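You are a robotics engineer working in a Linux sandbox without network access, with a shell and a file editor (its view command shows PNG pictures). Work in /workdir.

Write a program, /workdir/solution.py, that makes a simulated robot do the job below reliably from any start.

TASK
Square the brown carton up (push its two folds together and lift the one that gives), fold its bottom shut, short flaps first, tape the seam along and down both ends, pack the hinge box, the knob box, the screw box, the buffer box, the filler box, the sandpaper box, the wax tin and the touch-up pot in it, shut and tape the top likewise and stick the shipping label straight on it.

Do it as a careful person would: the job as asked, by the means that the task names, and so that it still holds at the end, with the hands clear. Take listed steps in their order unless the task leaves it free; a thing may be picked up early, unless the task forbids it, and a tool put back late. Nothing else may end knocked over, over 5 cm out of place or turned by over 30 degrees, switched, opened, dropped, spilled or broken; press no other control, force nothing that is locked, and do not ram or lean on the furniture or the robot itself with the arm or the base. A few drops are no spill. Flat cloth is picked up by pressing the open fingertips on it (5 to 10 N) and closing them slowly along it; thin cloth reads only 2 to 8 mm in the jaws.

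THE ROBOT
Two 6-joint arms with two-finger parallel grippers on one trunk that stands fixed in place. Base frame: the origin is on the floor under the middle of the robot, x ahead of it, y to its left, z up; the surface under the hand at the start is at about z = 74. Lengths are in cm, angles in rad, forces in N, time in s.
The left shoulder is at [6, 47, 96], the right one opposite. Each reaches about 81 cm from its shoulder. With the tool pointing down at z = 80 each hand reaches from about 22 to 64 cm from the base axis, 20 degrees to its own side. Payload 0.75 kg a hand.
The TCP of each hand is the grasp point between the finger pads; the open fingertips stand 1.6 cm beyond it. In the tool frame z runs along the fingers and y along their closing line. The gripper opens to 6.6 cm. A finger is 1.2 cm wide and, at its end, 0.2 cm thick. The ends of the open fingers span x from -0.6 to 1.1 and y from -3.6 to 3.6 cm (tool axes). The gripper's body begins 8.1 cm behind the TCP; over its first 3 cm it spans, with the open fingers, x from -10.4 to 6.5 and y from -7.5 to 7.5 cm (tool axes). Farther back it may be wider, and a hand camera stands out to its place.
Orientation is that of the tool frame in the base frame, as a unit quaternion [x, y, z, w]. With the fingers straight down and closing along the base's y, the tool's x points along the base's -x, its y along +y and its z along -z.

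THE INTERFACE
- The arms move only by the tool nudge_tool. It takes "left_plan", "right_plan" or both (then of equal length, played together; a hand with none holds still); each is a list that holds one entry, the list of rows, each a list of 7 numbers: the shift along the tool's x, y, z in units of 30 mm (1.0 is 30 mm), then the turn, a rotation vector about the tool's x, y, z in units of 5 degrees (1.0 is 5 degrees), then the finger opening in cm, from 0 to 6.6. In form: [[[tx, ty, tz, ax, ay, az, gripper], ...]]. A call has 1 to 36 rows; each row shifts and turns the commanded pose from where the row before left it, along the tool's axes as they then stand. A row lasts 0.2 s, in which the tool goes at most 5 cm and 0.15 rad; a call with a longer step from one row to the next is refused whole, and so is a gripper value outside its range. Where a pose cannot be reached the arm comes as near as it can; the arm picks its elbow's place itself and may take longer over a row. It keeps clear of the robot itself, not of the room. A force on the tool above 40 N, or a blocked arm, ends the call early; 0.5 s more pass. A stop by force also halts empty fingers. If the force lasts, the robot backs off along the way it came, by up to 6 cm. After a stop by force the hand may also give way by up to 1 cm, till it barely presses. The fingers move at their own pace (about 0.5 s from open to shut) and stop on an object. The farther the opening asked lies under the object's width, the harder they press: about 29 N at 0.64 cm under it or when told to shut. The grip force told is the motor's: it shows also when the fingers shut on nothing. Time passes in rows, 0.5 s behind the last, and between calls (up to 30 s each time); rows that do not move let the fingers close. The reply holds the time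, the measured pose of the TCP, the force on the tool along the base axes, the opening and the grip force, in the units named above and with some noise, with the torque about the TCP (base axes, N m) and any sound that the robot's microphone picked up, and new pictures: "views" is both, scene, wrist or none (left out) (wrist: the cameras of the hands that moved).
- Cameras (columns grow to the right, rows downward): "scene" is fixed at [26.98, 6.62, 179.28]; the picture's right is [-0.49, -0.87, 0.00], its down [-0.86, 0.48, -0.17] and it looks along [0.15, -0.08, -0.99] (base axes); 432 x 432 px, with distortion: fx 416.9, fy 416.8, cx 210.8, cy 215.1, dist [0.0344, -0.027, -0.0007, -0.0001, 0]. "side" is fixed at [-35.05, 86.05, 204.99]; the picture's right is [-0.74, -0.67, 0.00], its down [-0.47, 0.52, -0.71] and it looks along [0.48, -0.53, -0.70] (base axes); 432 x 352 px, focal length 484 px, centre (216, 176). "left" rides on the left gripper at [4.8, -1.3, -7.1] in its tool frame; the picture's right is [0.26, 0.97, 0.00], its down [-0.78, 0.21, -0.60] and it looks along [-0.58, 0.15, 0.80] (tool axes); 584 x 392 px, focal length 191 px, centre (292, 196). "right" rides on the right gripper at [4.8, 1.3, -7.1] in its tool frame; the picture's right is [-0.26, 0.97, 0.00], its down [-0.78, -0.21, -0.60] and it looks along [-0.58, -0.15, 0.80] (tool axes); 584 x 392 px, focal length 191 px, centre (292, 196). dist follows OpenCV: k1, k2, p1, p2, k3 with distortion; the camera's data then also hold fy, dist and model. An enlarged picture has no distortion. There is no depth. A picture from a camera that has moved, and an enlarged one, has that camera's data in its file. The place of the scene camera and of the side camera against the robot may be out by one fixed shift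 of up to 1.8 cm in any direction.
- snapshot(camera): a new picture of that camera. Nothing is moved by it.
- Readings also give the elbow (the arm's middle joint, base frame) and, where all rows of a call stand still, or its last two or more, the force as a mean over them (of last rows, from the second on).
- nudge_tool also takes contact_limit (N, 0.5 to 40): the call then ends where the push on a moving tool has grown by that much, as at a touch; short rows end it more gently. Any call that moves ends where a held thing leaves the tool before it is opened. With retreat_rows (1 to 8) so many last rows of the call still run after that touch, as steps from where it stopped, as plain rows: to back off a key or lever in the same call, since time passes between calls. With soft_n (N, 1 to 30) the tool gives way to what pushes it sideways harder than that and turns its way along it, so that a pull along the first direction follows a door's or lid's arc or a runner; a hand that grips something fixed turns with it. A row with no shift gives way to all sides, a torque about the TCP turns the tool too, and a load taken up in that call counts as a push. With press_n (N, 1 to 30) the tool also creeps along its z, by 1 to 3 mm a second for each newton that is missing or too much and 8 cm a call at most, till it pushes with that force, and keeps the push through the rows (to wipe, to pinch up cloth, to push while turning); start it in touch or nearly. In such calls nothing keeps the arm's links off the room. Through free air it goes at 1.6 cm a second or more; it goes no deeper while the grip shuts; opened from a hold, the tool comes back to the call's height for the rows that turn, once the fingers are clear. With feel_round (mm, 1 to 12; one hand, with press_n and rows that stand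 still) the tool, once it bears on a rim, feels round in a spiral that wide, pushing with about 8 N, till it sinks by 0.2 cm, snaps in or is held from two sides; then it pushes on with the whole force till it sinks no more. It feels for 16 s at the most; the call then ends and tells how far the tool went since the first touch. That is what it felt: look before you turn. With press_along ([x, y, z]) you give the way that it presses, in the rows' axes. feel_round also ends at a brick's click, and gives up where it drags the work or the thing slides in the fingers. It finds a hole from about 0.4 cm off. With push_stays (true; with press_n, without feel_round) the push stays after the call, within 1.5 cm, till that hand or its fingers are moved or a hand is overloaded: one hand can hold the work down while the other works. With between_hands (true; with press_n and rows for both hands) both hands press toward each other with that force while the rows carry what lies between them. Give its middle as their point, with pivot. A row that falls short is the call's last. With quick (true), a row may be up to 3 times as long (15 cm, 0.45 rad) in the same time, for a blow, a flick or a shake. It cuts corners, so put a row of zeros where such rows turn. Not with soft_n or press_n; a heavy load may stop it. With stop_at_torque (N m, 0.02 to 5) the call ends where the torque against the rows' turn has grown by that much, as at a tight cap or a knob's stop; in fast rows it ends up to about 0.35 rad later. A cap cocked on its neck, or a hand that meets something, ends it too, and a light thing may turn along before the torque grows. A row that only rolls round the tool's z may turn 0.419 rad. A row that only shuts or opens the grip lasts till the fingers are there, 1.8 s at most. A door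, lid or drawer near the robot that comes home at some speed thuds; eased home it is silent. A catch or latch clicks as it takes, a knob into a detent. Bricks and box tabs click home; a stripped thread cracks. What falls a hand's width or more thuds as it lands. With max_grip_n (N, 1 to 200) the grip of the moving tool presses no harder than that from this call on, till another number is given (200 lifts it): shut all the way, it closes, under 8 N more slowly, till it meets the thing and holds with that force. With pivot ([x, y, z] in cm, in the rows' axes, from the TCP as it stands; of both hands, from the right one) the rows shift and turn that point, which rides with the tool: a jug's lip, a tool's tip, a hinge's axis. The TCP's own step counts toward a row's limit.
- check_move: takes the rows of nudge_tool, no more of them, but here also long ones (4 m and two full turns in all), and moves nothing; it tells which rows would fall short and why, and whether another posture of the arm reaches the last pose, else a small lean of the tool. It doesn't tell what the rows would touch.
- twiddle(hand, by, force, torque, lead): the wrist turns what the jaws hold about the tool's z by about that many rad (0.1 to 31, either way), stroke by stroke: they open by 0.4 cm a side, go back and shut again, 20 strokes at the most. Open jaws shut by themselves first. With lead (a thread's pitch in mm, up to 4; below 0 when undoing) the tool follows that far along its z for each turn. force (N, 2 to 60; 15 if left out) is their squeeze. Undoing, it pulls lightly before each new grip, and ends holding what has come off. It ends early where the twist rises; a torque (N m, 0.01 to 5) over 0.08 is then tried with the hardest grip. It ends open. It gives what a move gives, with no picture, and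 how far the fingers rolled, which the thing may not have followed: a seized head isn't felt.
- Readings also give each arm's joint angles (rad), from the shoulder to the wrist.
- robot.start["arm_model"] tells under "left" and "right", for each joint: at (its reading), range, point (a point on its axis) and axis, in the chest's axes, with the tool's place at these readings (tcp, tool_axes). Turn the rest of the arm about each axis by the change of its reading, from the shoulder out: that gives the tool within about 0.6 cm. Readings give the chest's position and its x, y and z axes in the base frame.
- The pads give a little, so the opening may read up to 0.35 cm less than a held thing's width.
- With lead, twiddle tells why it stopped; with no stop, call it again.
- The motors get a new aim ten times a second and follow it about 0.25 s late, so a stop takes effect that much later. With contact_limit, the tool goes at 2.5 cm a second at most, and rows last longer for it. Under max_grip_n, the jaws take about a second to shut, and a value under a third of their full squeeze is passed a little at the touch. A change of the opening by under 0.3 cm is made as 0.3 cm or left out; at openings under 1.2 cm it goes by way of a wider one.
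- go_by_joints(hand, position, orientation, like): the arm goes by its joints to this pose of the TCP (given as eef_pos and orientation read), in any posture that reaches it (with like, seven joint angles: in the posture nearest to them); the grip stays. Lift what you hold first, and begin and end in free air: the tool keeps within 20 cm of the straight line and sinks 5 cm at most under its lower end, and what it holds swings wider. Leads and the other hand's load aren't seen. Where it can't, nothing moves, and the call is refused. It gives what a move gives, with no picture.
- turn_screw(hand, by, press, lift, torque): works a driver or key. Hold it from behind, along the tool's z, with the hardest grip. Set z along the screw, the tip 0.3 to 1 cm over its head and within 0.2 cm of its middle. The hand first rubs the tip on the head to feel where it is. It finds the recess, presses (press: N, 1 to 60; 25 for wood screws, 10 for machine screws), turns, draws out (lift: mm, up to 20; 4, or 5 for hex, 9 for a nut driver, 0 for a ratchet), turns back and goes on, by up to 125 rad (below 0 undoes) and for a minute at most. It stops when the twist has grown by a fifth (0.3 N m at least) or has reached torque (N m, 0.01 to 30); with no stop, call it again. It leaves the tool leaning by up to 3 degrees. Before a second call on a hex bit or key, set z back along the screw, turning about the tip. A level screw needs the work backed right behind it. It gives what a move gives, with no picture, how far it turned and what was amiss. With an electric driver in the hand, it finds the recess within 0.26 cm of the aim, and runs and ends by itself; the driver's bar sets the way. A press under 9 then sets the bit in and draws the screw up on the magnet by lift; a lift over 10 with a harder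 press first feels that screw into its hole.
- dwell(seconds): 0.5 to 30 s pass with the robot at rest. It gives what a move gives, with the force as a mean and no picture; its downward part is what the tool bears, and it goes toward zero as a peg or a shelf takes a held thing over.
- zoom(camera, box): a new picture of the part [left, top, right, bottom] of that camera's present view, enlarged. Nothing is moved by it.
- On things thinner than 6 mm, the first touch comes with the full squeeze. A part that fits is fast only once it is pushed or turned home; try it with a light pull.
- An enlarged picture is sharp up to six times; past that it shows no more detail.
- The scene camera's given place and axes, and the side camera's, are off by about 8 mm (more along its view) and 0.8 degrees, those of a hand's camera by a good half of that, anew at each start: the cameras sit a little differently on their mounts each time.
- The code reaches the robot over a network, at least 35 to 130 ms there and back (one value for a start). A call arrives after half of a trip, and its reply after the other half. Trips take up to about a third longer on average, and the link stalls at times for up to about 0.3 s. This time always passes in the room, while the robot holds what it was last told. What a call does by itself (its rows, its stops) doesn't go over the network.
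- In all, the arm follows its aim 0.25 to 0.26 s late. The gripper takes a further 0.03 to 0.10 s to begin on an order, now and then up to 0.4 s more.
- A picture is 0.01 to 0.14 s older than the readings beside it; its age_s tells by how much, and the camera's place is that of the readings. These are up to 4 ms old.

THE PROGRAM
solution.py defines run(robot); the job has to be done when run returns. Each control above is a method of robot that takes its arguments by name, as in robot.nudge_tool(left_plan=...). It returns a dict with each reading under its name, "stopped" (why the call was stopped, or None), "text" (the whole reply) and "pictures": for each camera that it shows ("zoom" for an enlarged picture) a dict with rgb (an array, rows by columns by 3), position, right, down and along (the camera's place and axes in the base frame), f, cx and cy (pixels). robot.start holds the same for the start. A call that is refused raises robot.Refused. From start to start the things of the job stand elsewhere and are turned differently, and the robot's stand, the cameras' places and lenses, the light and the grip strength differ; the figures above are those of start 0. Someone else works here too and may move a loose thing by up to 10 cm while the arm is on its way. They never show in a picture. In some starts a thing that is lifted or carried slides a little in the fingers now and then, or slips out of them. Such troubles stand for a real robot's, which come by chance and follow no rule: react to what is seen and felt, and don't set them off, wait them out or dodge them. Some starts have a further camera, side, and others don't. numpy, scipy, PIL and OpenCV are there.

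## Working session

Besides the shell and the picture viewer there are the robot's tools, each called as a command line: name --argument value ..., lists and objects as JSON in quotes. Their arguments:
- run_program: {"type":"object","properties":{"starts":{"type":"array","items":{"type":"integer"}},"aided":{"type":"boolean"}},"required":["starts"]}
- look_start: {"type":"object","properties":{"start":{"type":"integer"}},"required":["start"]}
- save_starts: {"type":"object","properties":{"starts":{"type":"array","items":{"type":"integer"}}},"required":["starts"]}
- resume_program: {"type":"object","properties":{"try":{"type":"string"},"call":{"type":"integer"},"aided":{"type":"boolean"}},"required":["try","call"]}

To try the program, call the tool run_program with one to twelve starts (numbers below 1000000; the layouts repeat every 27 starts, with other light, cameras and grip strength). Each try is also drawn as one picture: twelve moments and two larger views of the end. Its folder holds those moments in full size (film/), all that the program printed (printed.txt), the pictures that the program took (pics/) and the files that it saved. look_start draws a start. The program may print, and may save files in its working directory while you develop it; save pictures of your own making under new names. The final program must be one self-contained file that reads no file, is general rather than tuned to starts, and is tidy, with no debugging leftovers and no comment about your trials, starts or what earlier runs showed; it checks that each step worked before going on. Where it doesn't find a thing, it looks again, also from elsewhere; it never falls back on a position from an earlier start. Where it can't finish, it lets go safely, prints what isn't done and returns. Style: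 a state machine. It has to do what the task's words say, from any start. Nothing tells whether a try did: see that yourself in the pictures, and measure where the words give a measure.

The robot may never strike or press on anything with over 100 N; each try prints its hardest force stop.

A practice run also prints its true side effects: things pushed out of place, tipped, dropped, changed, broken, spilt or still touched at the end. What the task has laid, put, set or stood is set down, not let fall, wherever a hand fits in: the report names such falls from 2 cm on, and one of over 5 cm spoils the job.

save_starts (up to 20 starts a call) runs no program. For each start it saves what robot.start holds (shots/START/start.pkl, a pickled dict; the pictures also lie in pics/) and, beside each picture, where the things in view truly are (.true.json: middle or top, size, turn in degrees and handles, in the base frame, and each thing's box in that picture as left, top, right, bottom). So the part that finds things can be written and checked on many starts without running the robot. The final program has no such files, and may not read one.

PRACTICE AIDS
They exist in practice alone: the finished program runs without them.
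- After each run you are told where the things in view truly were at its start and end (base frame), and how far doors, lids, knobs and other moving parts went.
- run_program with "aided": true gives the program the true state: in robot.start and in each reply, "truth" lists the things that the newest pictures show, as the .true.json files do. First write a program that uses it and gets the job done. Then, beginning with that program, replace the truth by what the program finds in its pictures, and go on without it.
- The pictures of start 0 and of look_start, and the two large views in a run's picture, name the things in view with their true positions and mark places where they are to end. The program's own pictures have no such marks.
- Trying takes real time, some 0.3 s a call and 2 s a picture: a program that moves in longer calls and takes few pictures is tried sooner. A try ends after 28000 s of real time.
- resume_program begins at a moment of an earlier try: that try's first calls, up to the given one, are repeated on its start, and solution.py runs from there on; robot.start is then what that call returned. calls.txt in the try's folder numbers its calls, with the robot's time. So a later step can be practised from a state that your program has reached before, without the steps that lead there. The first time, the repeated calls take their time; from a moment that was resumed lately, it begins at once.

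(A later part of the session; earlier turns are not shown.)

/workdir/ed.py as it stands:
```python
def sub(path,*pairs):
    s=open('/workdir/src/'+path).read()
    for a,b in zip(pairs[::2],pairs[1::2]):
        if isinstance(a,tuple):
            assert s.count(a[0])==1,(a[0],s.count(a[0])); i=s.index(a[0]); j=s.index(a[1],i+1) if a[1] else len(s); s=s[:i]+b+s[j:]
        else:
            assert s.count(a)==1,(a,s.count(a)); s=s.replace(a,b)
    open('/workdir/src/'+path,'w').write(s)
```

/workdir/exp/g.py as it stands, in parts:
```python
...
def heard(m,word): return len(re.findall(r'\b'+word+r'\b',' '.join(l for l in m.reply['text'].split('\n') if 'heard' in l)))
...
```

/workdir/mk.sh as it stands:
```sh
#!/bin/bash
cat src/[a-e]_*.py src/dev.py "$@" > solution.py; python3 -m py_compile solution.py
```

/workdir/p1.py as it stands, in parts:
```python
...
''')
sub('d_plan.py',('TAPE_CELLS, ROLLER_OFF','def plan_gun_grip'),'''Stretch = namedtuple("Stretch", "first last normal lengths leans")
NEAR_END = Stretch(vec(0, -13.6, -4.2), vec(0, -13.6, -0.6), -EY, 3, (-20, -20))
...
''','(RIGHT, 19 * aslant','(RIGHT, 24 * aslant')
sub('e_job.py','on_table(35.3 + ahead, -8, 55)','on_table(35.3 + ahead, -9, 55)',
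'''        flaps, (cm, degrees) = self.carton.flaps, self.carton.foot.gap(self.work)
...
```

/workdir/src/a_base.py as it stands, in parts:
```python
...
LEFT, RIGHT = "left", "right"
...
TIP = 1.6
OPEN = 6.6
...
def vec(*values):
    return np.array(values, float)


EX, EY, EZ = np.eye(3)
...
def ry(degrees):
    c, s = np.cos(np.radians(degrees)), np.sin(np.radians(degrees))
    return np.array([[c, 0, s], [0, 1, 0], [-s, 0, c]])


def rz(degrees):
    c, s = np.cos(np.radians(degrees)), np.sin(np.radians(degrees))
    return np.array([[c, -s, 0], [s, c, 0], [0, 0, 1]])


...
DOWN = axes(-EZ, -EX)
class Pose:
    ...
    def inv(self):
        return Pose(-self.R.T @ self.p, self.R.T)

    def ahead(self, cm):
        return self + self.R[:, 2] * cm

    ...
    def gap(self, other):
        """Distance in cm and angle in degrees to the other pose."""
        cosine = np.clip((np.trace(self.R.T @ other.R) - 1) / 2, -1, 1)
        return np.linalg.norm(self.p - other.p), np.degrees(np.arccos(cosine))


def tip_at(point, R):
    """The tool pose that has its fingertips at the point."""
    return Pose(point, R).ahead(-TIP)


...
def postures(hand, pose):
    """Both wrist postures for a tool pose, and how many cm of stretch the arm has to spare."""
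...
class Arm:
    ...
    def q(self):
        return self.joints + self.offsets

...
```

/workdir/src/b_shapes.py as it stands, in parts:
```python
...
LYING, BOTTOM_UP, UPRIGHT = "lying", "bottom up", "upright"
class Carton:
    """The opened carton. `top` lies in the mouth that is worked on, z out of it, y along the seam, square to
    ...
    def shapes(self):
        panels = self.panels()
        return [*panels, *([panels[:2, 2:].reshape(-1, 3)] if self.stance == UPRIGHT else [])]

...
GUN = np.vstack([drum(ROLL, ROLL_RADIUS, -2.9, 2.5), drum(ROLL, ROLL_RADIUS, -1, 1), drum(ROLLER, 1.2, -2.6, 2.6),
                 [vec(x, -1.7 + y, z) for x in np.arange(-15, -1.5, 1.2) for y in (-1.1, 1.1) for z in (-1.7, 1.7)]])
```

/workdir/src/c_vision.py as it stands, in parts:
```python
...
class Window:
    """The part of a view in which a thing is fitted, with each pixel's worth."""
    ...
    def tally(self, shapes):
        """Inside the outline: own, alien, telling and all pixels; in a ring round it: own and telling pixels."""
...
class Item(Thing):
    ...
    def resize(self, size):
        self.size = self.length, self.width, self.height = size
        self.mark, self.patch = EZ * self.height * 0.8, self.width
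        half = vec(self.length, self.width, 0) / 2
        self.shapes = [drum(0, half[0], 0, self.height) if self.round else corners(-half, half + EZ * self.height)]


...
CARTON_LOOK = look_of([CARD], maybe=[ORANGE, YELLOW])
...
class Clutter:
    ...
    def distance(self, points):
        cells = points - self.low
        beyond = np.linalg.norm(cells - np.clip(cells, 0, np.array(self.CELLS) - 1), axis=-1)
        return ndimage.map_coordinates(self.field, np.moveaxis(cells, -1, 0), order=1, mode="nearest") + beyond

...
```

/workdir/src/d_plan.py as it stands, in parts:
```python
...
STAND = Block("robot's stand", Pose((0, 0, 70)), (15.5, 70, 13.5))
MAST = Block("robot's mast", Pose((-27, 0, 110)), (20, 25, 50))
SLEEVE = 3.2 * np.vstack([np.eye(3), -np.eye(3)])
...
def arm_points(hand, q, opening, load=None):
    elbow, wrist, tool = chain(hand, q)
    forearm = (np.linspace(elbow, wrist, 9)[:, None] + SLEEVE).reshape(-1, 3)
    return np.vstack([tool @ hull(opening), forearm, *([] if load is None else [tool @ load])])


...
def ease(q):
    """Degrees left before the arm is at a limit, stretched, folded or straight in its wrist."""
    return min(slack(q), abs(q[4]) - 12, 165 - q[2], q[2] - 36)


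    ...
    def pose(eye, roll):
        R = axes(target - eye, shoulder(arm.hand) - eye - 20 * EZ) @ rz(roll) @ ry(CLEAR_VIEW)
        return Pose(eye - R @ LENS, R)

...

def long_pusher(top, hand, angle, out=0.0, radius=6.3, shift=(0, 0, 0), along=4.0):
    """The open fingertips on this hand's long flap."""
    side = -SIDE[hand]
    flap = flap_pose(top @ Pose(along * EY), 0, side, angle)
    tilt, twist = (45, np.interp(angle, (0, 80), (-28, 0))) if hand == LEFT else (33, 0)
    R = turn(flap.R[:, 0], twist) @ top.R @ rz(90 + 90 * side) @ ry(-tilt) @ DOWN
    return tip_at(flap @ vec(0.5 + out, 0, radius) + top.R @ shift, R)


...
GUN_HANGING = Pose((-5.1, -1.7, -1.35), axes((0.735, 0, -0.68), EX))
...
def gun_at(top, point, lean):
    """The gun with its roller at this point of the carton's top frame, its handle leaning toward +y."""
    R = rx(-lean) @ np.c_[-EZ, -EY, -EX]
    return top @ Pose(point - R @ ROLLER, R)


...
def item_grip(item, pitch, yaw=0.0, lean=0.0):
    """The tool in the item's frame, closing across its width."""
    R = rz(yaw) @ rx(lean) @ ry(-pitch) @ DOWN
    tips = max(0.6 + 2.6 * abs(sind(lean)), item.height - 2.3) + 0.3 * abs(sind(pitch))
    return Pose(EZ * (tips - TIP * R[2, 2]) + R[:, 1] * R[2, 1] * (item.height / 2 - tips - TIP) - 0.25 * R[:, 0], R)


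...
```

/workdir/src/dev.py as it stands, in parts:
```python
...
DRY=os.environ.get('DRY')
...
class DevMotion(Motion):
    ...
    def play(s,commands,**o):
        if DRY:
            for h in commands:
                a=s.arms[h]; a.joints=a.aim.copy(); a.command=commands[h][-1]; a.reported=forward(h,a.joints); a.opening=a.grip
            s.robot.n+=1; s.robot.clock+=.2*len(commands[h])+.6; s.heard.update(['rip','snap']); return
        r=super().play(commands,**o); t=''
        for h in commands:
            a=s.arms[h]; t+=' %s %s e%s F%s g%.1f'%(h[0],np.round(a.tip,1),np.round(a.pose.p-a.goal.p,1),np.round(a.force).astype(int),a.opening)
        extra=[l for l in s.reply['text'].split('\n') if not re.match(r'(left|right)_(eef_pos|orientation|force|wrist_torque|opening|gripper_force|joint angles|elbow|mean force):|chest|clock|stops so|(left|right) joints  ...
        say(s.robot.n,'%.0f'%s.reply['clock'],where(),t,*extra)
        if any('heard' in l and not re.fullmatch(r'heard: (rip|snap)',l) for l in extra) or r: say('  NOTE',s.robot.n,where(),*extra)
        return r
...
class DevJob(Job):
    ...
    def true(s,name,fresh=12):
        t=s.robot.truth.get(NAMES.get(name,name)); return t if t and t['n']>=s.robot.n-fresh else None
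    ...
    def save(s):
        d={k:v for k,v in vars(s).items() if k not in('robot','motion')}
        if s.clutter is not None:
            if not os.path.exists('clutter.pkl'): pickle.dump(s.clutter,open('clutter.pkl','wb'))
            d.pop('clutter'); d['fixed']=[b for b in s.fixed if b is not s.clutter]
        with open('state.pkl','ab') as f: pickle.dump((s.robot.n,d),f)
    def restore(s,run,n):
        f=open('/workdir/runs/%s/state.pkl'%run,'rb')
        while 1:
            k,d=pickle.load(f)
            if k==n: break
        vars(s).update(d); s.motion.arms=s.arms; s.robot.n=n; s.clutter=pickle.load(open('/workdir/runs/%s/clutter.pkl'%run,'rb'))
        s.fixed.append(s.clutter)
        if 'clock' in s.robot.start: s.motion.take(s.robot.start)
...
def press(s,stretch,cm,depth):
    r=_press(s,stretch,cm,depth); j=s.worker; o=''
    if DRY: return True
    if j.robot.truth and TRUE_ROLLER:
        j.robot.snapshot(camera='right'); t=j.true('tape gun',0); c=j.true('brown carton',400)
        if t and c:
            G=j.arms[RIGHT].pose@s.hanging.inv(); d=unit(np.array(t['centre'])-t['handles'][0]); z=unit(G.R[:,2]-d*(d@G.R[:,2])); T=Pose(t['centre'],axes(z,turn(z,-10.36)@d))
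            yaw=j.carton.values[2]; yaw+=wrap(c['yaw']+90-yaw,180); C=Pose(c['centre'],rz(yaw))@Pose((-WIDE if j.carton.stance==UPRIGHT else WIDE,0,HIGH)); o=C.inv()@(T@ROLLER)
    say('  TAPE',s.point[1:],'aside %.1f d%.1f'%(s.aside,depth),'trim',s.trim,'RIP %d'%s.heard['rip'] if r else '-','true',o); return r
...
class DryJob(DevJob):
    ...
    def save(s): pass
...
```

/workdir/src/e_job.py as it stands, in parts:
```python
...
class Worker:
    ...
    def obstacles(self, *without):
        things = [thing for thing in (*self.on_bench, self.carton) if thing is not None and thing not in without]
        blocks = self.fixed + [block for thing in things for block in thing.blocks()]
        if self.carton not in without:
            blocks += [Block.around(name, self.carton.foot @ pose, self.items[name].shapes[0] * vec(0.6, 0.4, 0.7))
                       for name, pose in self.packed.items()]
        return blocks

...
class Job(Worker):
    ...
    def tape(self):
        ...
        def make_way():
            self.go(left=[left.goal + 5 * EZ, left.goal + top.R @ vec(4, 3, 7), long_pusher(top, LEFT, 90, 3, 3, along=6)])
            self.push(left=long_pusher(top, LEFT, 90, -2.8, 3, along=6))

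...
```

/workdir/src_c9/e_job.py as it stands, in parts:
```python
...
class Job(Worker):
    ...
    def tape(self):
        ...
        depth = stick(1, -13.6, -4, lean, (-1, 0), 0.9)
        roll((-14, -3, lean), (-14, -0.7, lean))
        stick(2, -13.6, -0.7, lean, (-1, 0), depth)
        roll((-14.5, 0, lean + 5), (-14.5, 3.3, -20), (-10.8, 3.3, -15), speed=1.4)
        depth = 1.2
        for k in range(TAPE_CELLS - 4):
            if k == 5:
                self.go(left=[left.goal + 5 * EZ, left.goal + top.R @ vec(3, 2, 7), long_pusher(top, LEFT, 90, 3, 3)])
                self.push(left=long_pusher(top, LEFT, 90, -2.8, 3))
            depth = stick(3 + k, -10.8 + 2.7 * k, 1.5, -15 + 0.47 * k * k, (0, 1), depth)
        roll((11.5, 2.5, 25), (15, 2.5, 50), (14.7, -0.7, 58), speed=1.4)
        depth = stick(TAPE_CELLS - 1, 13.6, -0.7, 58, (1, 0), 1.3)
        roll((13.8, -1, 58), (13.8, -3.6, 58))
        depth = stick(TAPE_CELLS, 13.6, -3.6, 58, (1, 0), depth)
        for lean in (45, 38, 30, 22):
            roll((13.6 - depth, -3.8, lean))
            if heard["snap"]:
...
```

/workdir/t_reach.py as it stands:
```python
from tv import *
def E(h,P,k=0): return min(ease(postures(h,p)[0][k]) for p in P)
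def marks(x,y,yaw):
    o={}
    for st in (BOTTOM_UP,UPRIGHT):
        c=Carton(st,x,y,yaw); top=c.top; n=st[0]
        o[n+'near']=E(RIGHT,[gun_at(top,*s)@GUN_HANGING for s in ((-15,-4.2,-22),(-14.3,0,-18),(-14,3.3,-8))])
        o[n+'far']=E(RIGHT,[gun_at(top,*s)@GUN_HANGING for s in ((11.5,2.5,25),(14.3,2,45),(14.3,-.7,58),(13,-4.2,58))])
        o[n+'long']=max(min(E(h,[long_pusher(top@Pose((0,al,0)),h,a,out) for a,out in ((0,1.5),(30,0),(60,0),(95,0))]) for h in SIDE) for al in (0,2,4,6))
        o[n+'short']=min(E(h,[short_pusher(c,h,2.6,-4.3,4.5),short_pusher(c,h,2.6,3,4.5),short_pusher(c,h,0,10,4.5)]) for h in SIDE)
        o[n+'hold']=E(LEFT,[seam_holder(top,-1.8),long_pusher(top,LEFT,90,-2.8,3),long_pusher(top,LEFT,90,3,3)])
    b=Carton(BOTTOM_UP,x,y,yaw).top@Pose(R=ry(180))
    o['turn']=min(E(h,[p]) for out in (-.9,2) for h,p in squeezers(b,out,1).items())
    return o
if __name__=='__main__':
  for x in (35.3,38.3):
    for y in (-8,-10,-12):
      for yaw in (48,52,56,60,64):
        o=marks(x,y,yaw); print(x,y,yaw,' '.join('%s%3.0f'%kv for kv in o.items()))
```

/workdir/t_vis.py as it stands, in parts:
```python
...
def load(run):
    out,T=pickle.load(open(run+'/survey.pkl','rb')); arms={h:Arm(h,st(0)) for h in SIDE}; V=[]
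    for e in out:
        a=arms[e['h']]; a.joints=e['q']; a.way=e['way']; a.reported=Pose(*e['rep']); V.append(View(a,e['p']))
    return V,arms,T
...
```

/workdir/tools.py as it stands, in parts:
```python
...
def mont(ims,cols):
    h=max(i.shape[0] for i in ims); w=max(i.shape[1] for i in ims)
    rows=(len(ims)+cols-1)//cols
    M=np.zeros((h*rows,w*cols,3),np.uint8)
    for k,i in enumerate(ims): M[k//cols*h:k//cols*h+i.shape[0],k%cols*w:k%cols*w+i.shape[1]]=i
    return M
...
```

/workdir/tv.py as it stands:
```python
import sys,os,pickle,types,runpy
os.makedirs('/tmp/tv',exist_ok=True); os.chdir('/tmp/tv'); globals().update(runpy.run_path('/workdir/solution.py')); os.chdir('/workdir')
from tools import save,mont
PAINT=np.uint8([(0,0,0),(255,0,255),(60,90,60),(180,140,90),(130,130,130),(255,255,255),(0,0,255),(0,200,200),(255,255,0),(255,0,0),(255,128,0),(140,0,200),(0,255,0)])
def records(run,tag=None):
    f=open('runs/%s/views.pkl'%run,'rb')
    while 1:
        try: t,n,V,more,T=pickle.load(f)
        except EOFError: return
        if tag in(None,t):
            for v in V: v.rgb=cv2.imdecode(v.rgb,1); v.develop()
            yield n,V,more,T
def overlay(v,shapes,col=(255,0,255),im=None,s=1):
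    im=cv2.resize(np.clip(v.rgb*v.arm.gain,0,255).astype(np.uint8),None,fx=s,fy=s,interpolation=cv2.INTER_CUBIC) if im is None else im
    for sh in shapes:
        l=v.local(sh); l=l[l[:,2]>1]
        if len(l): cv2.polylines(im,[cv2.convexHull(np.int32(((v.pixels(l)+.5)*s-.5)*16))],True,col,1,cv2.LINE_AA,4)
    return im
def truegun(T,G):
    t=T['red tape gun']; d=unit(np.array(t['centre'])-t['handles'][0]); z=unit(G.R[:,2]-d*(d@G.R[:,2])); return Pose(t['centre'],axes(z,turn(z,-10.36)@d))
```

```bash
cd /tmp/dry; for k in $(seq 0 26); do echo "== $k $(grep -E '^END|^FAIL|^TROUBLE' $k/log.txt | cut -c1-110 | tr '\n' ' ')"; grep -E "WARN" $k/log.txt | grep -E "fold_|tape|lay:|seek|tear|measure_gun|make_way|turn_over|stand|views|gun" | cut -c8-150; done 2>&1 | head -90
```

```text
== 0 END done 307 t 717 [] 
tape:2032 hands/ 0.1 at 14/31; right/robot's mast -1.0 at 29/31
seek:1655 right/robot's mast -1.0 at 0/1; hands/ 0.2 at 0/1
lay:1671 right/robot's mast -1.0 at 0/3; hands/ 0.1 at 0/3
lay:1671 right/robot's mast -0.6 at 1/2; hands/ 0.2 at 0/2
tear_off:1681 right/robot's mast -0.6 at 0/2; hands/ 0.1 at 0/2
tear_off:1683 right/robot's mast 0.1 at 0/6; hands/ 0.2 at 4/6
tape:2037 hands/ 0.1 at 2/10
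tape:2038 hands/ 0.2 at 0/11
tape:2032 hands/ 0.1 at 14/31; right/robot's mast -1.0 at 29/31
seek:1655 right/robot's mast -1.0 at 0/1; hands/ 0.2 at 0/1
lay:1671 right/robot's mast -1.0 at 0/3; hands/ 0.1 at 0/3
lay:1671 right/robot's mast -0.6 at 0/2; hands/ 0.2 at 0/2
tear_off:1681 right/robot's mast -0.6 at 1/2; hands/ 0.1 at 0/2
tear_off:1683 right/robot's mast 0.1 at 0/6; hands/ 0.2 at 4/6
tape:2037 hands/ 0.1 at 2/10
tape:2038 hands/ 0.2 at 0/11
== 1 END done 296 t 680 [] 
tape:2032 hands/ 0.1 at 14/31; right/robot's mast -1.0 at 29/31
seek:1655 right/robot's mast -1.0 at 0/1; hands/ 0.2 at 0/1
lay:1671 right/robot's mast -1.0 at 0/3; hands/ 0.1 at 0/3
lay:1671 right/robot's mast -0.6 at 1/2; hands/ 0.2 at 0/2
tear_off:1681 right/robot's mast -0.6 at 0/2; hands/ 0.1 at 0/2
tear_off:1683 right/robot's mast 0.1 at 0/6; hands/ 0.2 at 4/6
tape:2037 hands/ 0.1 at 2/10
tape:2038 hands/ 0.2 at 0/11
tape:2032 hands/ 0.1 at 14/31; right/robot's mast -1.0 at 29/31
seek:1655 right/robot's mast -1.0 at 0/1; hands/ 0.2 at 0/1
lay:1671 right/robot's mast -1.0 at 0/3; hands/ 0.1 at 0/3
lay:1671 right/robot's mast -0.6 at 0/2; hands/ 0.2 at 0/2
tear_off:1681 right/robot's mast -0.6 at 1/2; hands/ 0.1 at 0/2
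tear_off:1683 right/robot's mast 0.1 at 0/6; hands/ 0.2 at 4/6
tape:2037 hands/ 0.1 at 2/10
tape:2038 hands/ 0.2 at 0/11
== 2 END done 327 t 749 [] 
stand:1930 left/robot's stand 0.2 at 2/4
tape:2032 hands/ 0.1 at 14/31; right/robot's mast -1.0 at 29/31
seek:1655 right/robot's mast -1.0 at 0/1; hands/ 0.2 at 0/1
lay:1671 right/robot's mast -1.0 at 0/3; hands/ 0.1 at 0/3
lay:1671 right/robot's mast -0.6 at 1/2; hands/ 0.2 at 0/2
tear_off:1681 right/robot's mast -0.6 at 0/2; hands/ 0.1 at 0/2
tear_off:1683 right/robot's mast 0.1 at 0/6; hands/ 0.2 at 4/6
tape:2037 hands/ 0.1 at 2/10
tape:2038 hands/ 0.2 at 0/11
tape:2032 hands/ 0.1 at 14/31; right/robot's mast -1.0 at 29/31
seek:1655 right/robot's mast -1.0 at 0/1; hands/ 0.2 at 0/1
lay:1671 right/robot's mast -1.0 at 0/3; hands/ 0.1 at 0/3
lay:1671 right/robot's mast -0.6 at 0/2; hands/ 0.2 at 0/2
tear_off:1681 right/robot's mast -0.6 at 1/2; hands/ 0.1 at 0/2
tear_off:1683 right/robot's mast 0.1 at 0/6; hands/ 0.2 at 4/6
tape:2037 hands/ 0.1 at 2/10
tape:2038 hands/ 0.2 at 0/11
== 3 END done 307 t 706 [] 
stand:1930 left/robot's stand 0.2 at 2/4
tape:2032 hands/ 0.1 at 14/31; right/robot's mast -1.0 at 29/31
seek:1655 right/robot's mast -1.0 at 0/1; hands/ 0.2 at 0/1
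lay:1671 right/robot's mast -1.0 at 0/3; hands/ 0.1 at 0/3
lay:1671 right/robot's mast -0.6 at 1/2; hands/ 0.2 at 0/2
tear_off:1681 right/robot's mast -0.6 at 0/2; hands/ 0.1 at 0/2
tear_off:1683 right/robot's mast 0.1 at 0/6; hands/ 0.2 at 4/6
tape:2037 hands/ 0.1 at 2/10
tape:2038 hands/ 0.2 at 0/11
tape:2032 hands/ 0.1 at 14/31; right/robot's mast -1.0 at 29/31
seek:1655 right/robot's mast -1.0 at 0/1; hands/ 0.2 at 0/1
lay:1671 right/robot's mast -1.0 at 0/3; hands/ 0.1 at 0/3
lay:1671 right/robot's mast -0.6 at 0/2; hands/ 0.2 at 0/2
tear_off:1681 right/robot's mast -0.6 at 1/2; hands/ 0.1 at 0/2
tear_off:1683 right/robot's mast 0.1 at 0/6; hands/ 0.2 at 4/6
tape:2037 hands/ 0.1 at 2/10
tape:2038 hands/ 0.2 at 0/11
== 4 END done 316 t 723 [] 
stand:1930 left/robot's stand 0.1 at 3/4
tape:2032 hands/ 0.1 at 14/31; right/robot's mast -1.0 at 29/31
seek:1655 right/robot's mast -1.0 at 0/1; hands/ 0.2 at 0/1
lay:1671 right/robot's mast -1.0 at 0/3; hands/ 0.1 at 0/3
lay:1671 right/robot's mast -0.6 at 1/2; hands/ 0.2 at 0/2
tear_off:1681 right/robot's mast -0.6 at 0/2; hands/ 0.1 at 0/2
tear_off:1683 right/robot's mast 0.1 at 0/6; hands/ 0.2 at 4/6
tape:2037 hands/ 0.1 at 2/10
tape:2038 hands/ 0.2 at 0/11
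tape:2032 hands/ 0.1 at 14/31; right/robot's mast -1.0 at 29/31
seek:1655 right/robot's mast -1.0 at 0/1; hands/ 0.2 at 0/1
lay:1671 right/robot's mast -1.0 at 0/3; hands/ 0.1 at 0/3
lay:1671 right/robot's mast -0.6 at 0/2; hands/ 0.2 at 0/2
tear_off:1681 right/robot's mast -0.6 at 1/2; hands/ 0.1 at 0/2
tear_off:1683 right/robot's mast 0.1 at 0/6; hands/ 0.2 at 4/6
tape:2037 hands/ 0.1 at 2/10
tape:2038 hands/ 0.2 at 0/11
== 5 END done 336 t 781 [] 
stand:1930 left/robot's stand 0.2 at 2/4
```

```bash
cd /workdir; python3 - <<'E'
from ed import sub
sub('d_plan.py','Pose((-27, 0, 110)), (20, 25, 50)','Pose((-24, 0, 110)), (9, 8, 50)')
E
cat > t2.py <<'E'
from t_reach import *
def holder(top,x,y,up,tilt,swing): return top@tip_at((x,y,up),rz(swing)@ry(tilt)@DOWN@rz(180))
P=long_pusher(Pose(),LEFT,90,-2.8,3,along=0); print(P.ahead(TIP).p,P.gap(holder(Pose(),5.65,0,-2,45,0)),P.gap(Pose(P.p,rz(180)@ry(-45)@DOWN)))
steps=((3,1.4,-5),(8,1.4,8),(11.5,2.8,22),(13,2.6,35),(14.8,2.5,45),(14,-.7,58),(13,-4.2,58),(13,-4.2,22),(16,4,20))
for y in (0,2,4):
 for tilt,swing in ((45,0),(45,15),(45,30),(35,15),(35,30),(55,20),(55,35)):
    o=[]
    for st,x,yaw in ((BOTTOM_UP,35.3,48),(BOTTOM_UP,35.3,53),(BOTTOM_UP,35.3,59),(BOTTOM_UP,38.3,50),(UPRIGHT,35.3,53)):
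        top=Carton(st,x,-9,yaw).top; H=[top@tip_at((5.65,y,u),rz(180+swing)@ry(-tilt)@DOWN) for u in (-2,3)]
        L=cKDTree(arm_points(LEFT,postures(LEFT,H[0]+2.3*EZ)[0][0],OPEN))
        d=min(L.query(arm_points(RIGHT,postures(RIGHT,gun_at(top,vec(0,a,b),l)@GUN_HANGING)[0][0],2.3,GUN_HANGING.inv()@GUN))[0].min() for a,b,l in steps)
        o.append('%3.0f/%.1f'%(E(LEFT,H),d))
    print(y,tilt,swing,*o)
E
./mk.sh; python3 t2.py
```

```text
[ 5.65  0.   -2.  ] (np.float64(2.617264445836244e-16), np.float64(0.0)) (np.float64(0.0), np.float64(0.0))
0 45 0 -25/2.8  -1/2.8  14/2.8 -25/2.9  10/2.8
0 45 15  13/1.9  22/1.9  31/1.9   4/1.9  20/1.9
0 45 30  30/1.1  35/1.1  28/1.1  24/1.1  27/1.1
0 35 15   3/0.6  13/0.6  21/0.6 -12/0.6  20/0.6
0 35 30  20/0.2  26/0.2  32/0.2  12/0.2  26/0.2
0 55 20  26/1.7  30/1.7  34/1.7  20/1.7  22/1.7
0 55 35  33/1.0  27/1.0  20/1.0  31/1.0  25/1.0
2 45 0   0/3.0  13/3.0  23/3.0 -25/3.0  16/3.0
2 45 15  23/2.2  31/2.2  36/2.2  16/2.2  24/2.2
2 45 30  35/1.4  33/1.4  26/1.4  32/1.4  27/1.4
2 35 15  15/0.6  23/0.6  30/0.6   7/0.6  24/0.6
2 35 30  28/0.5  33/0.5  34/0.5  22/0.5  29/0.5
2 55 20  30/2.0  34/2.0  36/2.0  27/2.0  25/2.0
2 55 35  32/1.1  26/1.1  19/1.1  33/1.1  24/1.1
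4 45 0  14/2.8  23/2.8  31/2.8   4/2.8  21/2.8
4 45 15  32/1.9  36/1.9  39/1.9  26/1.9  28/1.9
4 45 30  37/1.1  31/1.1  24/1.1  36/1.1  25/1.1
4 35 15  25/0.5  31/0.5  37/0.5  18/0.5  28/0.5
4 35 30  36/0.3  37/0.3  31/0.3  30/0.3  27/0.3
4 55 20  34/1.7  37/1.7  34/1.7  31/1.7  28/1.7
4 55 35  31/1.0  25/1.0  18/1.0  32/1.0  24/1.0
```

```bash
cd /workdir; python3 - <<'E'
from ed import sub
sub('d_plan.py',', along=4.0):','):','Pose(along * EY)','Pose(4 * EY)')
sub('e_job.py','3, 3, along=6)','3, 3)','-2.8, 3, along=6)','-2.8, 3)','top.R @ vec(4, 3, 7)','top.R @ vec(3.5, 2, 7)')
E
cat > dr.sh <<'E'
#!/bin/bash
# dr.sh starts : dry runs, warnings grouped
python3 dry.py $1; cd /tmp/dry; L=$( [ $1 = all ] && seq 0 26 || echo $1 | tr , ' ')
for k in $L; do grep -E '^FAIL|^TROUBLE' $k/log.txt | cut -c1-140 | sed "s/^/$k /"; grep WARN $k/log.txt | sed -E 's/ at [0-9]+\/[0-9]+//g; s/ q=\[[^]]*\]//g; s/ -?[0-9.]+(;|$)/\1/g; s/ +WARN //' | sort -u | sed "s/$/@$k/"; done | awk -F@ 'NF==1{print;next}{a[$1]=a[$1]" "$2}END{for(k in a)print k":"a[k]}' | sort | cut -c1-170
E
chmod +x dr.sh; ./mk.sh; ./dr.sh all
```

```text
10 FAIL survey 0 IndexError('list index out of range') Traceback (most recent call last):
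11 FAIL survey 0 IndexError('list index out of range') Traceback (most recent call last):
19 FAIL survey 0 IndexError('list index out of range') Traceback (most recent call last):
22 FAIL survey 0 IndexError('list index out of range') Traceback (most recent call last):
26 FAIL pack 183 Trouble('there is no way to set the filler box aside') 
26 TROUBLE pack 183 there is no way to set the filler box aside [2132, 1770]
7 FAIL survey 0 IndexError('list index out of range') Traceback (most recent call last):
9 FAIL survey 0 IndexError('list index out of range') Traceback (most recent call last):
fetch_gun:1991 right/tape gun: 8 16 25 26
lay:1671 hands/: 0 1 2 3 4 5 6 8 12 13 14 15 16 17 18 20 21 23 24 25 26
lay_label:2185 right slack: 17
lay_label:2188 right slack: 17
lay_label:2189 right slack: 17
pick:1788 left slack: 15
pick:1788 left/sandpaper box: 8
seek:1655 hands/: 0 1 2 3 4 5 6 8 12 13 14 15 16 17 18 20 21 23 24 25 26
stand:1930 left/robot's stand: 2 3 4 5 8 12 17 18 23 24 25
stow:2142 left/carton: 0 1 2 3 4 5 6 8 12 13 14 15 16 17 18 20 21 23 24 25 26
stow:2142 right/carton: 2 3 14 21
stow:2144 left/carton: 6 8 12 14 15 16 18 23 25 26
stow:2148 left/carton: 0 1 2 3 4 5 6 8 12 13 14 15 16 17 18 20 21 23 24 25 26
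stow:2148 right/carton: 2 3 14 21
take_label:2167 right/tape gun: 17
take_label:2169 right/tape gun: 17
take_label:2171 right/shipping label: 0 1 2 3 4 5 8 13 14 18 21 23 24
tape:2032 hands/: 0 1 2 3 4 5 6 8 12 13 14 15 16 17 18 20 21 23 24 25 26
tape:2037 hands/: 0 1 2 3 4 5 6 8 12 13 14 15 16 17 18 20 21 23 24 25 26
tape:2038 hands/: 0 1 2 3 4 5 6 8 12 13 14 15 16 17 18 20 21 23 24 25 26
tear_off:1681 hands/: 0 1 2 3 4 5 6 8 12 13 14 15 16 17 18 20 21 23 24 25 26
tear_off:1683 hands/: 0 1 2 3 4 5 6 8 12 13 14 15 16 17 18 20 21 23 24 25 26
turn_over:2077 right slack: 6 15
turn_over:2077 right/tape gun: 16 26
turn_over:2080 right/tape gun: 16 26
```

```bash
cd /workdir; grep WARN /tmp/dry/0/log.txt | grep hands | head -4; tail -5 /tmp/dry/7/log.txt | cut -c1-200; python3 - <<'E'
import pickle,json,glob
X=pickle.load(open('extra.pkl','rb')); print({k:list(v) for k,v in X.items()})
for k in (7,9,10,11,19,22): print(k,[ (t['name'],t['centre']) for f in glob.glob('shots/%d/pics/*.true.json'%k) for t in json.load(open(f))['things'] if 'rail' in t['name'] or 'pin' in t['name']][:2])
E
```

```text
  WARN tape:2032 hands/ 0.1 at 14/31
  WARN seek:1655 hands/ 0.2 at 0/1
  WARN lay:1671 hands/ 0.1 at 0/3
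  WARN lay:1671 hands/ 0.2 at 0/2
    r=[t for n,t in T.items() if n=='end rail'][0]['centre']; dx=5*(int(DRY) in(6,15)); y=r[1]
      ~~~~~~~~~~~~~~~~~~~~~~~~~~~~~~~~~~~~~~~~~^^^
IndexError: list index out of range

END survey 0 t 0 ['squaring the carton', 'shutting the bottom', 'taping the bottom', 'turning the carton over', 'packing', 'shutting the top', 'taping the top', 'labelling']
{25: ['brown carton', 'hinge box', 'brown carton inside', 'knob box', 'screw box', 'buffer box', 'filler box', 'sandpaper box', 'wax tin', 'touch-up pot', 'shipping label', 'end rail', 'middle rail', 'brown carton back bottom flap', 'brown carton front bottom flap', 'brown carton left bottom flap', 'brown carton left wall', 'brown carton back wall', 'red tape gun', 'pin hinge', 'brown carton left top flap', 'label feeder', 'brown carton front top flap', 'brown carton back top flap'], 2: ['brown carton', 'hinge box', 'brown carton inside', 'knob box', 'screw box', 'buffer box', 'filler box', 'sandpaper box', 'wax tin', 'touch-up pot', 'shipping label', 'brown carton back bottom flap', 'brown carton front bottom flap', 'end rail', 'brown carton left bottom flap', 'brown carton back wall', 'brown carton right bottom flap', 'brown carton right wall', 'middle rail', 'red tape gun', 'pin hinge', 'brown carton right top flap', 'label feeder', 'brown carton back top flap', 'brown carton left wall', 'brown carton front top flap'], 20: ['brown carton', 'hinge box', 'brown carton inside', 'knob box', 'screw box', 'buffer box', 'filler box', 'sandpaper box', 'wax tin', 'touch-up pot', 'shipping label', 'brown carton front bottom flap', 'brown carton left bottom flap', 'brown carton back bottom flap', 'brown carton right bottom flap', 'brown carton left wall', 'end rail', 'middle rail', 'red tape gun',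 'pin hinge', 'brown carton right wall', 'brown carton back top flap', 'brown carton back wall', 'label feeder'], 17: ['brown carton', 'hinge box', 'brown carton inside', 'knob box', 'screw box', 'buffer box', 'filler box', 'sandpaper box', 'wax tin', 'touch-up pot', 'shipping label', 'end rail', 'brown carton left bottom flap', 'brown carton left wall', 'middle rail', 'pin hinge', 'brown carton front bottom flap', 'brown carton back wall', 'brown carton back top flap', 'red tape gun', 'brown carton front top flap', 'brown carton left top flap'], 12: ['brown carton', 'hinge box', 'brown carton inside', 'knob box', 'screw box', 'buffer box', 'filler box', 'sandpaper box', 'wax tin', 'touch-up pot', 'shipping label', 'brown carton left bottom flap', 'brown carton front bottom flap', 'brown carton left wall', 'brown carton back bottom flap', 'brown carton back wall', 'end rail', 'middle rail', 'red tape gun', 'pin hinge', 'brown carton right top flap', 'label feeder', 'brown carton back top flap', 'brown carton front top flap', 'brown carton left top flap'], 8: ['brown carton', 'hinge box', 'brown carton inside', 'knob box', 'screw box', 'buffer box', 'filler box', 'sandpaper box', 'wax tin', 'touch-up pot', 'shipping label', 'brown carton back bottom flap', 'brown carton front bottom flap', 'brown carton left bottom flap', 'brown carton right bottom flap', 'end rail', 'brown carton back wall', 'middle rail', 'red tape gun', 'pin hinge', 'brown carton right wall', 'label feeder', 'brown carton right top flap', 'brown carton back top flap', 'brown carton left wall']}
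7 [('shipping label', [72.3, -22.3, 81.5]), ('shipping label', [72.3, -22.3, 81.5])]
9 [('shipping label', [70.3, -30.8, 81.5]), ('shipping label', [70.3, -30.8, 81.5])]
10 [('shipping label', [65.5, -33.0, 81.5]), ('shipping label', [65.5, -33.0, 81.5])]
11 [('shipping label', [63.1, -15.3, 81.5]), ('shipping label', [63.1, -15.3, 81.5])]
19 [('shipping label', [72.4, -24.8, 81.5]), ('shipping label', [72.4, -24.8, 81.5])]
22 [('shipping label', [61.6, -26.7, 81.5]), ('shipping label', [61.6, -26.7, 81.5])]
```

```bash
cd /workdir; python3 - <<'E'
from ed import sub
sub('dev.py',"r=[t for n,t in T.items() if n=='end rail'][0]['centre'];","r=([t['centre'] for n,t in T.items() if n=='end rail']+[(0,min((32.5,37.5,42.5),key=lambda y:abs(y-46-K.p[1])))])[0];")
E
./mk.sh; cat > t2.py <<'E'
from t_reach import *
steps=((3,1.4,-5),(8,1.4,8),(11.5,2.8,22),(13,2.6,35),(14.8,2.5,45),(14,-.7,58),(13,-4.2,58),(13,-4.2,22),(16,4,20))
top=Carton(BOTTOM_UP,35.3,-9,55).top
for al in (-4,-2,0):
  H=long_pusher(top@Pose((0,al,0)),LEFT,90,-2.8,3); A=arm_points(LEFT,postures(LEFT,H)[0][0],OPEN); L=cKDTree(A); o=[]
  for a,b,l in steps:
    B=arm_points(RIGHT,postures(RIGHT,gun_at(top,vec(0,a,b),l)@GUN_HANGING)[0][0],2.3,GUN_HANGING.inv()@GUN); d,i=L.query(B); k=d.argmin(); o.append('%.1f %s'%(d[k],(top.inv()@B[k]).round()))
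  print(al+4,*o)
E
python3 t2.py
```

```text
0 3.4 [3. 3. 0.] 3.5 [ 3. -1. 14.] 4.2 [ 3.  5. 14.] 7.5 [ 3.  9. 15.] 9.6 [ 3. 14.  3.] 9.3 [ 3. 13. -1.] 9.1 [ 3. 12. -4.] 5.3 [3. 7. 5.] 7.4 [ 3.  9. 15.]
2 3.5 [ 3.  1. 14.] 3.6 [ 3. -1. 14.] 3.4 [ 3.  5. 14.] 5.8 [ 3.  9. 13.] 8.0 [ 3. 14.  2.] 7.6 [ 3. 13. -1.] 7.3 [ 3. 12. -4.] 4.6 [3. 8. 4.] 5.8 [ 3.  9. 15.]
4 3.5 [ 3.  1. 12.] 3.4 [3. 8. 0.] 3.4 [ 3.  5. 14.] 4.3 [ 3.  9. 13.] 6.5 [ 3. 14.  2.] 5.9 [ 3. 13. -1.] 5.6 [ 3. 12. -4.] 4.2 [3. 9. 3.] 4.4 [ 3.  9. 15.]
```

```bash
cd /workdir; python3 - <<'E'
from ed import sub
sub('dev.py',"s.heard.update(['rip','snap'])","s.heard.update(['snap'])","    if DRY: return True\n","    if DRY: s.heard['rip']+=cm%2==0; return cm%2==0\n")
E
./mk.sh; ./dr.sh 0,6,7,9,10,11,19,22
```

```text
fetch_gun:1991 right/tape gun: 11
lay_label:2185 right slack: 11
lay_label:2188 right slack: 11
lay_label:2189 right slack: 11
stand:1930 left/robot's stand: 9 19 22
stow:2142 left/carton: 0 6 7 9 10 11 19 22
stow:2142 right/carton: 22
stow:2144 left/carton: 6 9 11 19
stow:2148 left/carton: 0 6 7 9 10 11 19 22
stow:2148 right/carton: 22
take_label:2167 right/carton: 11
take_label:2169 right/carton: 11
take_label:2171 right/shipping label: 0 7 9 10 22
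take_label:2171 right/shipping label; right/carton: 11
take_label:2172 right/carton: 11
turn_over:2077 right slack: 6
```

```bash
cd /workdir; cat > t3.py <<'E'
from tv import *
n,V,(g,loose,c),T=next(records('078_start44','carton'))
ims=[]
for v in V[:4]:
    ims.append(overlay(v,c.shapes()))
ims+=[PAINT[v.colours] for v in V[:4]]
save('a',cv2.resize(mont(ims,4),None,fx=.8,fy=.8,interpolation=cv2.INTER_AREA))
class R: start=pickle.load(open('shots/2/start.pkl','rb'))
j=DevJob(R()); j.restore('078_start29',523); it=j.items['screw box']; print(it.pose.p,it.yaw,[ (i.name,i.pose.p[:2].round()) for i in j.on_bench])
ob=j.obstacles(it)
for pitch in (18,30,42,48):
  for yaw in (0,180):
    g=it.pose@item_grip(it,pitch,yaw); q=postures(LEFT,g)[0][0]; P=arm_points(LEFT,q,6.2); o=min(ob,key=lambda o:o.distance(P).min()); print(pitch,yaw,q.round(),round(ease(q)),o.name,round(o.distance(P).min(),1),P[o.distance(P).argmin()].round())
H=j.clutter.solid.sum(2); im=np.uint8(np.clip(H*8,0,255))[::-1,::-1]; save('b',cv2.resize(cv2.applyColorMap(im,cv2.COLORMAP_JET)[...,::-1],None,fx=7,fy=7,interpolation=0))
E
python3 t3.py
```

```text
Traceback (most recent call last):
  File "/workdir/t3.py", line 9, in <module>
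    j=DevJob(R()); j.restore('078_start29',523); it=j.items['screw box']; print(it.pose.p,it.yaw,[ (i.name,i.pose.p[:2].round()) for i in j.on_bench])
  File "/workdir/solution.py", line 2365, in __init__
    super().__init__(Rec(robot)); s.motion=DevMotion(s.robot); s.arms=s.motion.arms; s.motion.job=s
                     ~~~^^^^^^^
  File "/workdir/solution.py", line 2295, in __init__
    s.r=robot; s.start=robot.start; s.Refused=robot.Refused; s.n=0; s.truth={}; s.see(robot.start); s.clock=0
                                              ^^^^^^^^^^^^^
AttributeError: 'R' object has no attribute 'Refused'
```

View /workdir/v/a.png

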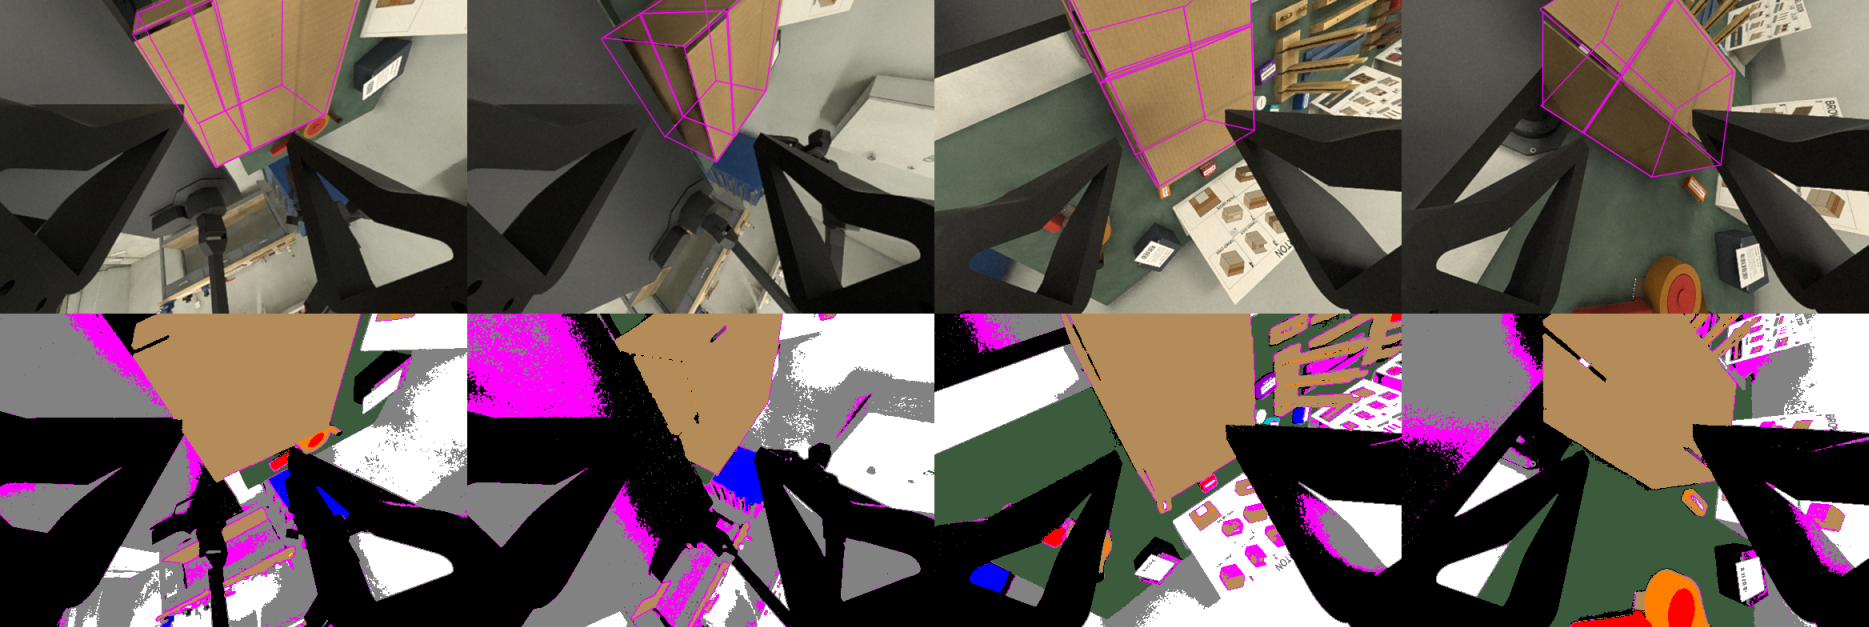

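View /workdir/v/b.png

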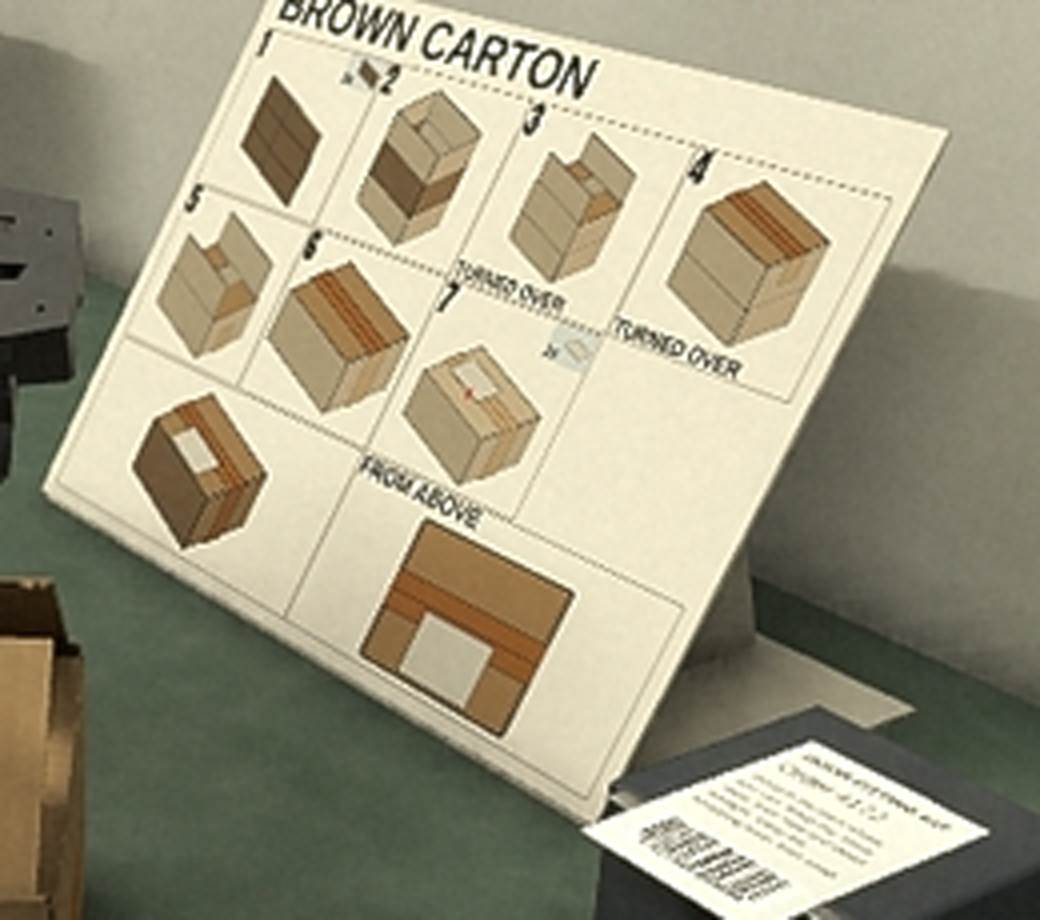

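```bash
cd /workdir; cat > t3.py <<'E'
from tv import *
for n,V,(g,loose,c),T in list(records('078_start44','carton'))[:2]:
  for v in V:
    w=Window(v,CARTON_LOOK,np.vstack(c.shapes()),9); print(n,w.tally(c.shapes()).round(),round(w.range))
class R: start=pickle.load(open('shots/2/start.pkl','rb')); Refused=1
j=DevJob(R()); j.restore('078_start29',523); it=j.items['screw box']; print(it.pose.p,it.yaw,[ (i.name,i.pose.p[:2].round()) for i in j.on_bench])
ob=j.obstacles(it)
for pitch in (18,30,42,48):
  for yaw in (0,180):
    g=it.pose@item_grip(it,pitch,yaw); q=postures(LEFT,g)[0][0]; P=arm_points(LEFT,q,6.2); o=min(ob,key=lambda o:o.distance(P).min()); print(pitch,yaw,q.round(),round(ease(q)),o.name,round(o.distance(P).min(),1),P[o.distance(P).argmin()].round())
H=j.clutter.solid.sum(2); im=np.uint8(np.clip(H*8,0,255))[::-1,::-1]; save('b',cv2.resize(cv2.applyColorMap(im,cv2.COLORMAP_JET)[...,::-1],None,fx=7,fy=7,interpolation=0))
E
python3 t3.py
```

```text
82 [39545.     0. 39545. 39803.  1416.  3375.] 34
82 [25619.   150. 25769. 29814.   576.  2570.] 38
82 [37397.    36. 37433. 38771.  1319.  4489.] 34
82 [38873.   169. 39042. 41937.   988.  3180.] 34
97 [39335.    35. 39370. 39657.  1061.  2942.] 34
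97 [25022.   145. 25167. 29338.   715.  2578.] 38
97 [32265.    17. 32282. 32479.   999.  3121.] 38
97 [37638.   128. 37766. 38653.  1441.  4234.] 33
[65.42 20.89 74.  ] 96.15000000000002 [('shipping label', array([ 65., -29.])), ('screw box', array([65., 21.])), ('tape gun', array([ 46., -45.]))]
18 0 [ 28.  79.  11. -15.  99. 123.] -25 clutter 1.9 [67. 21. 83.]
18 180 [ 19.  79.  11.  16.  82. -66.] -25 clutter -1.5 [69. 22. 80.]
30 0 [ 31.  81.  11. -25. 106. 124.] -25 clutter 3.4 [65. 21. 82.]
30 180 [ 16.  81.  11.  28.  77. -72.] -25 clutter -2.4 [71. 21. 81.]
42 0 [ 33.  83.  11. -34. 112. 123.] -25 clutter 4.9 [64. 21. 82.]
42 180 [ 13.  73.  32.  44.  66. -86.] -4 clutter -2.4 [71. 22. 81.]
48 0 [ 34.  84.  11. -39. 115. 123.] -25 clutter 5.6 [63. 21. 81.]
48 180 [ 11.  73.  35.  51.  65. -93.] -3 clutter -2.3 [70. 23. 77.]
```

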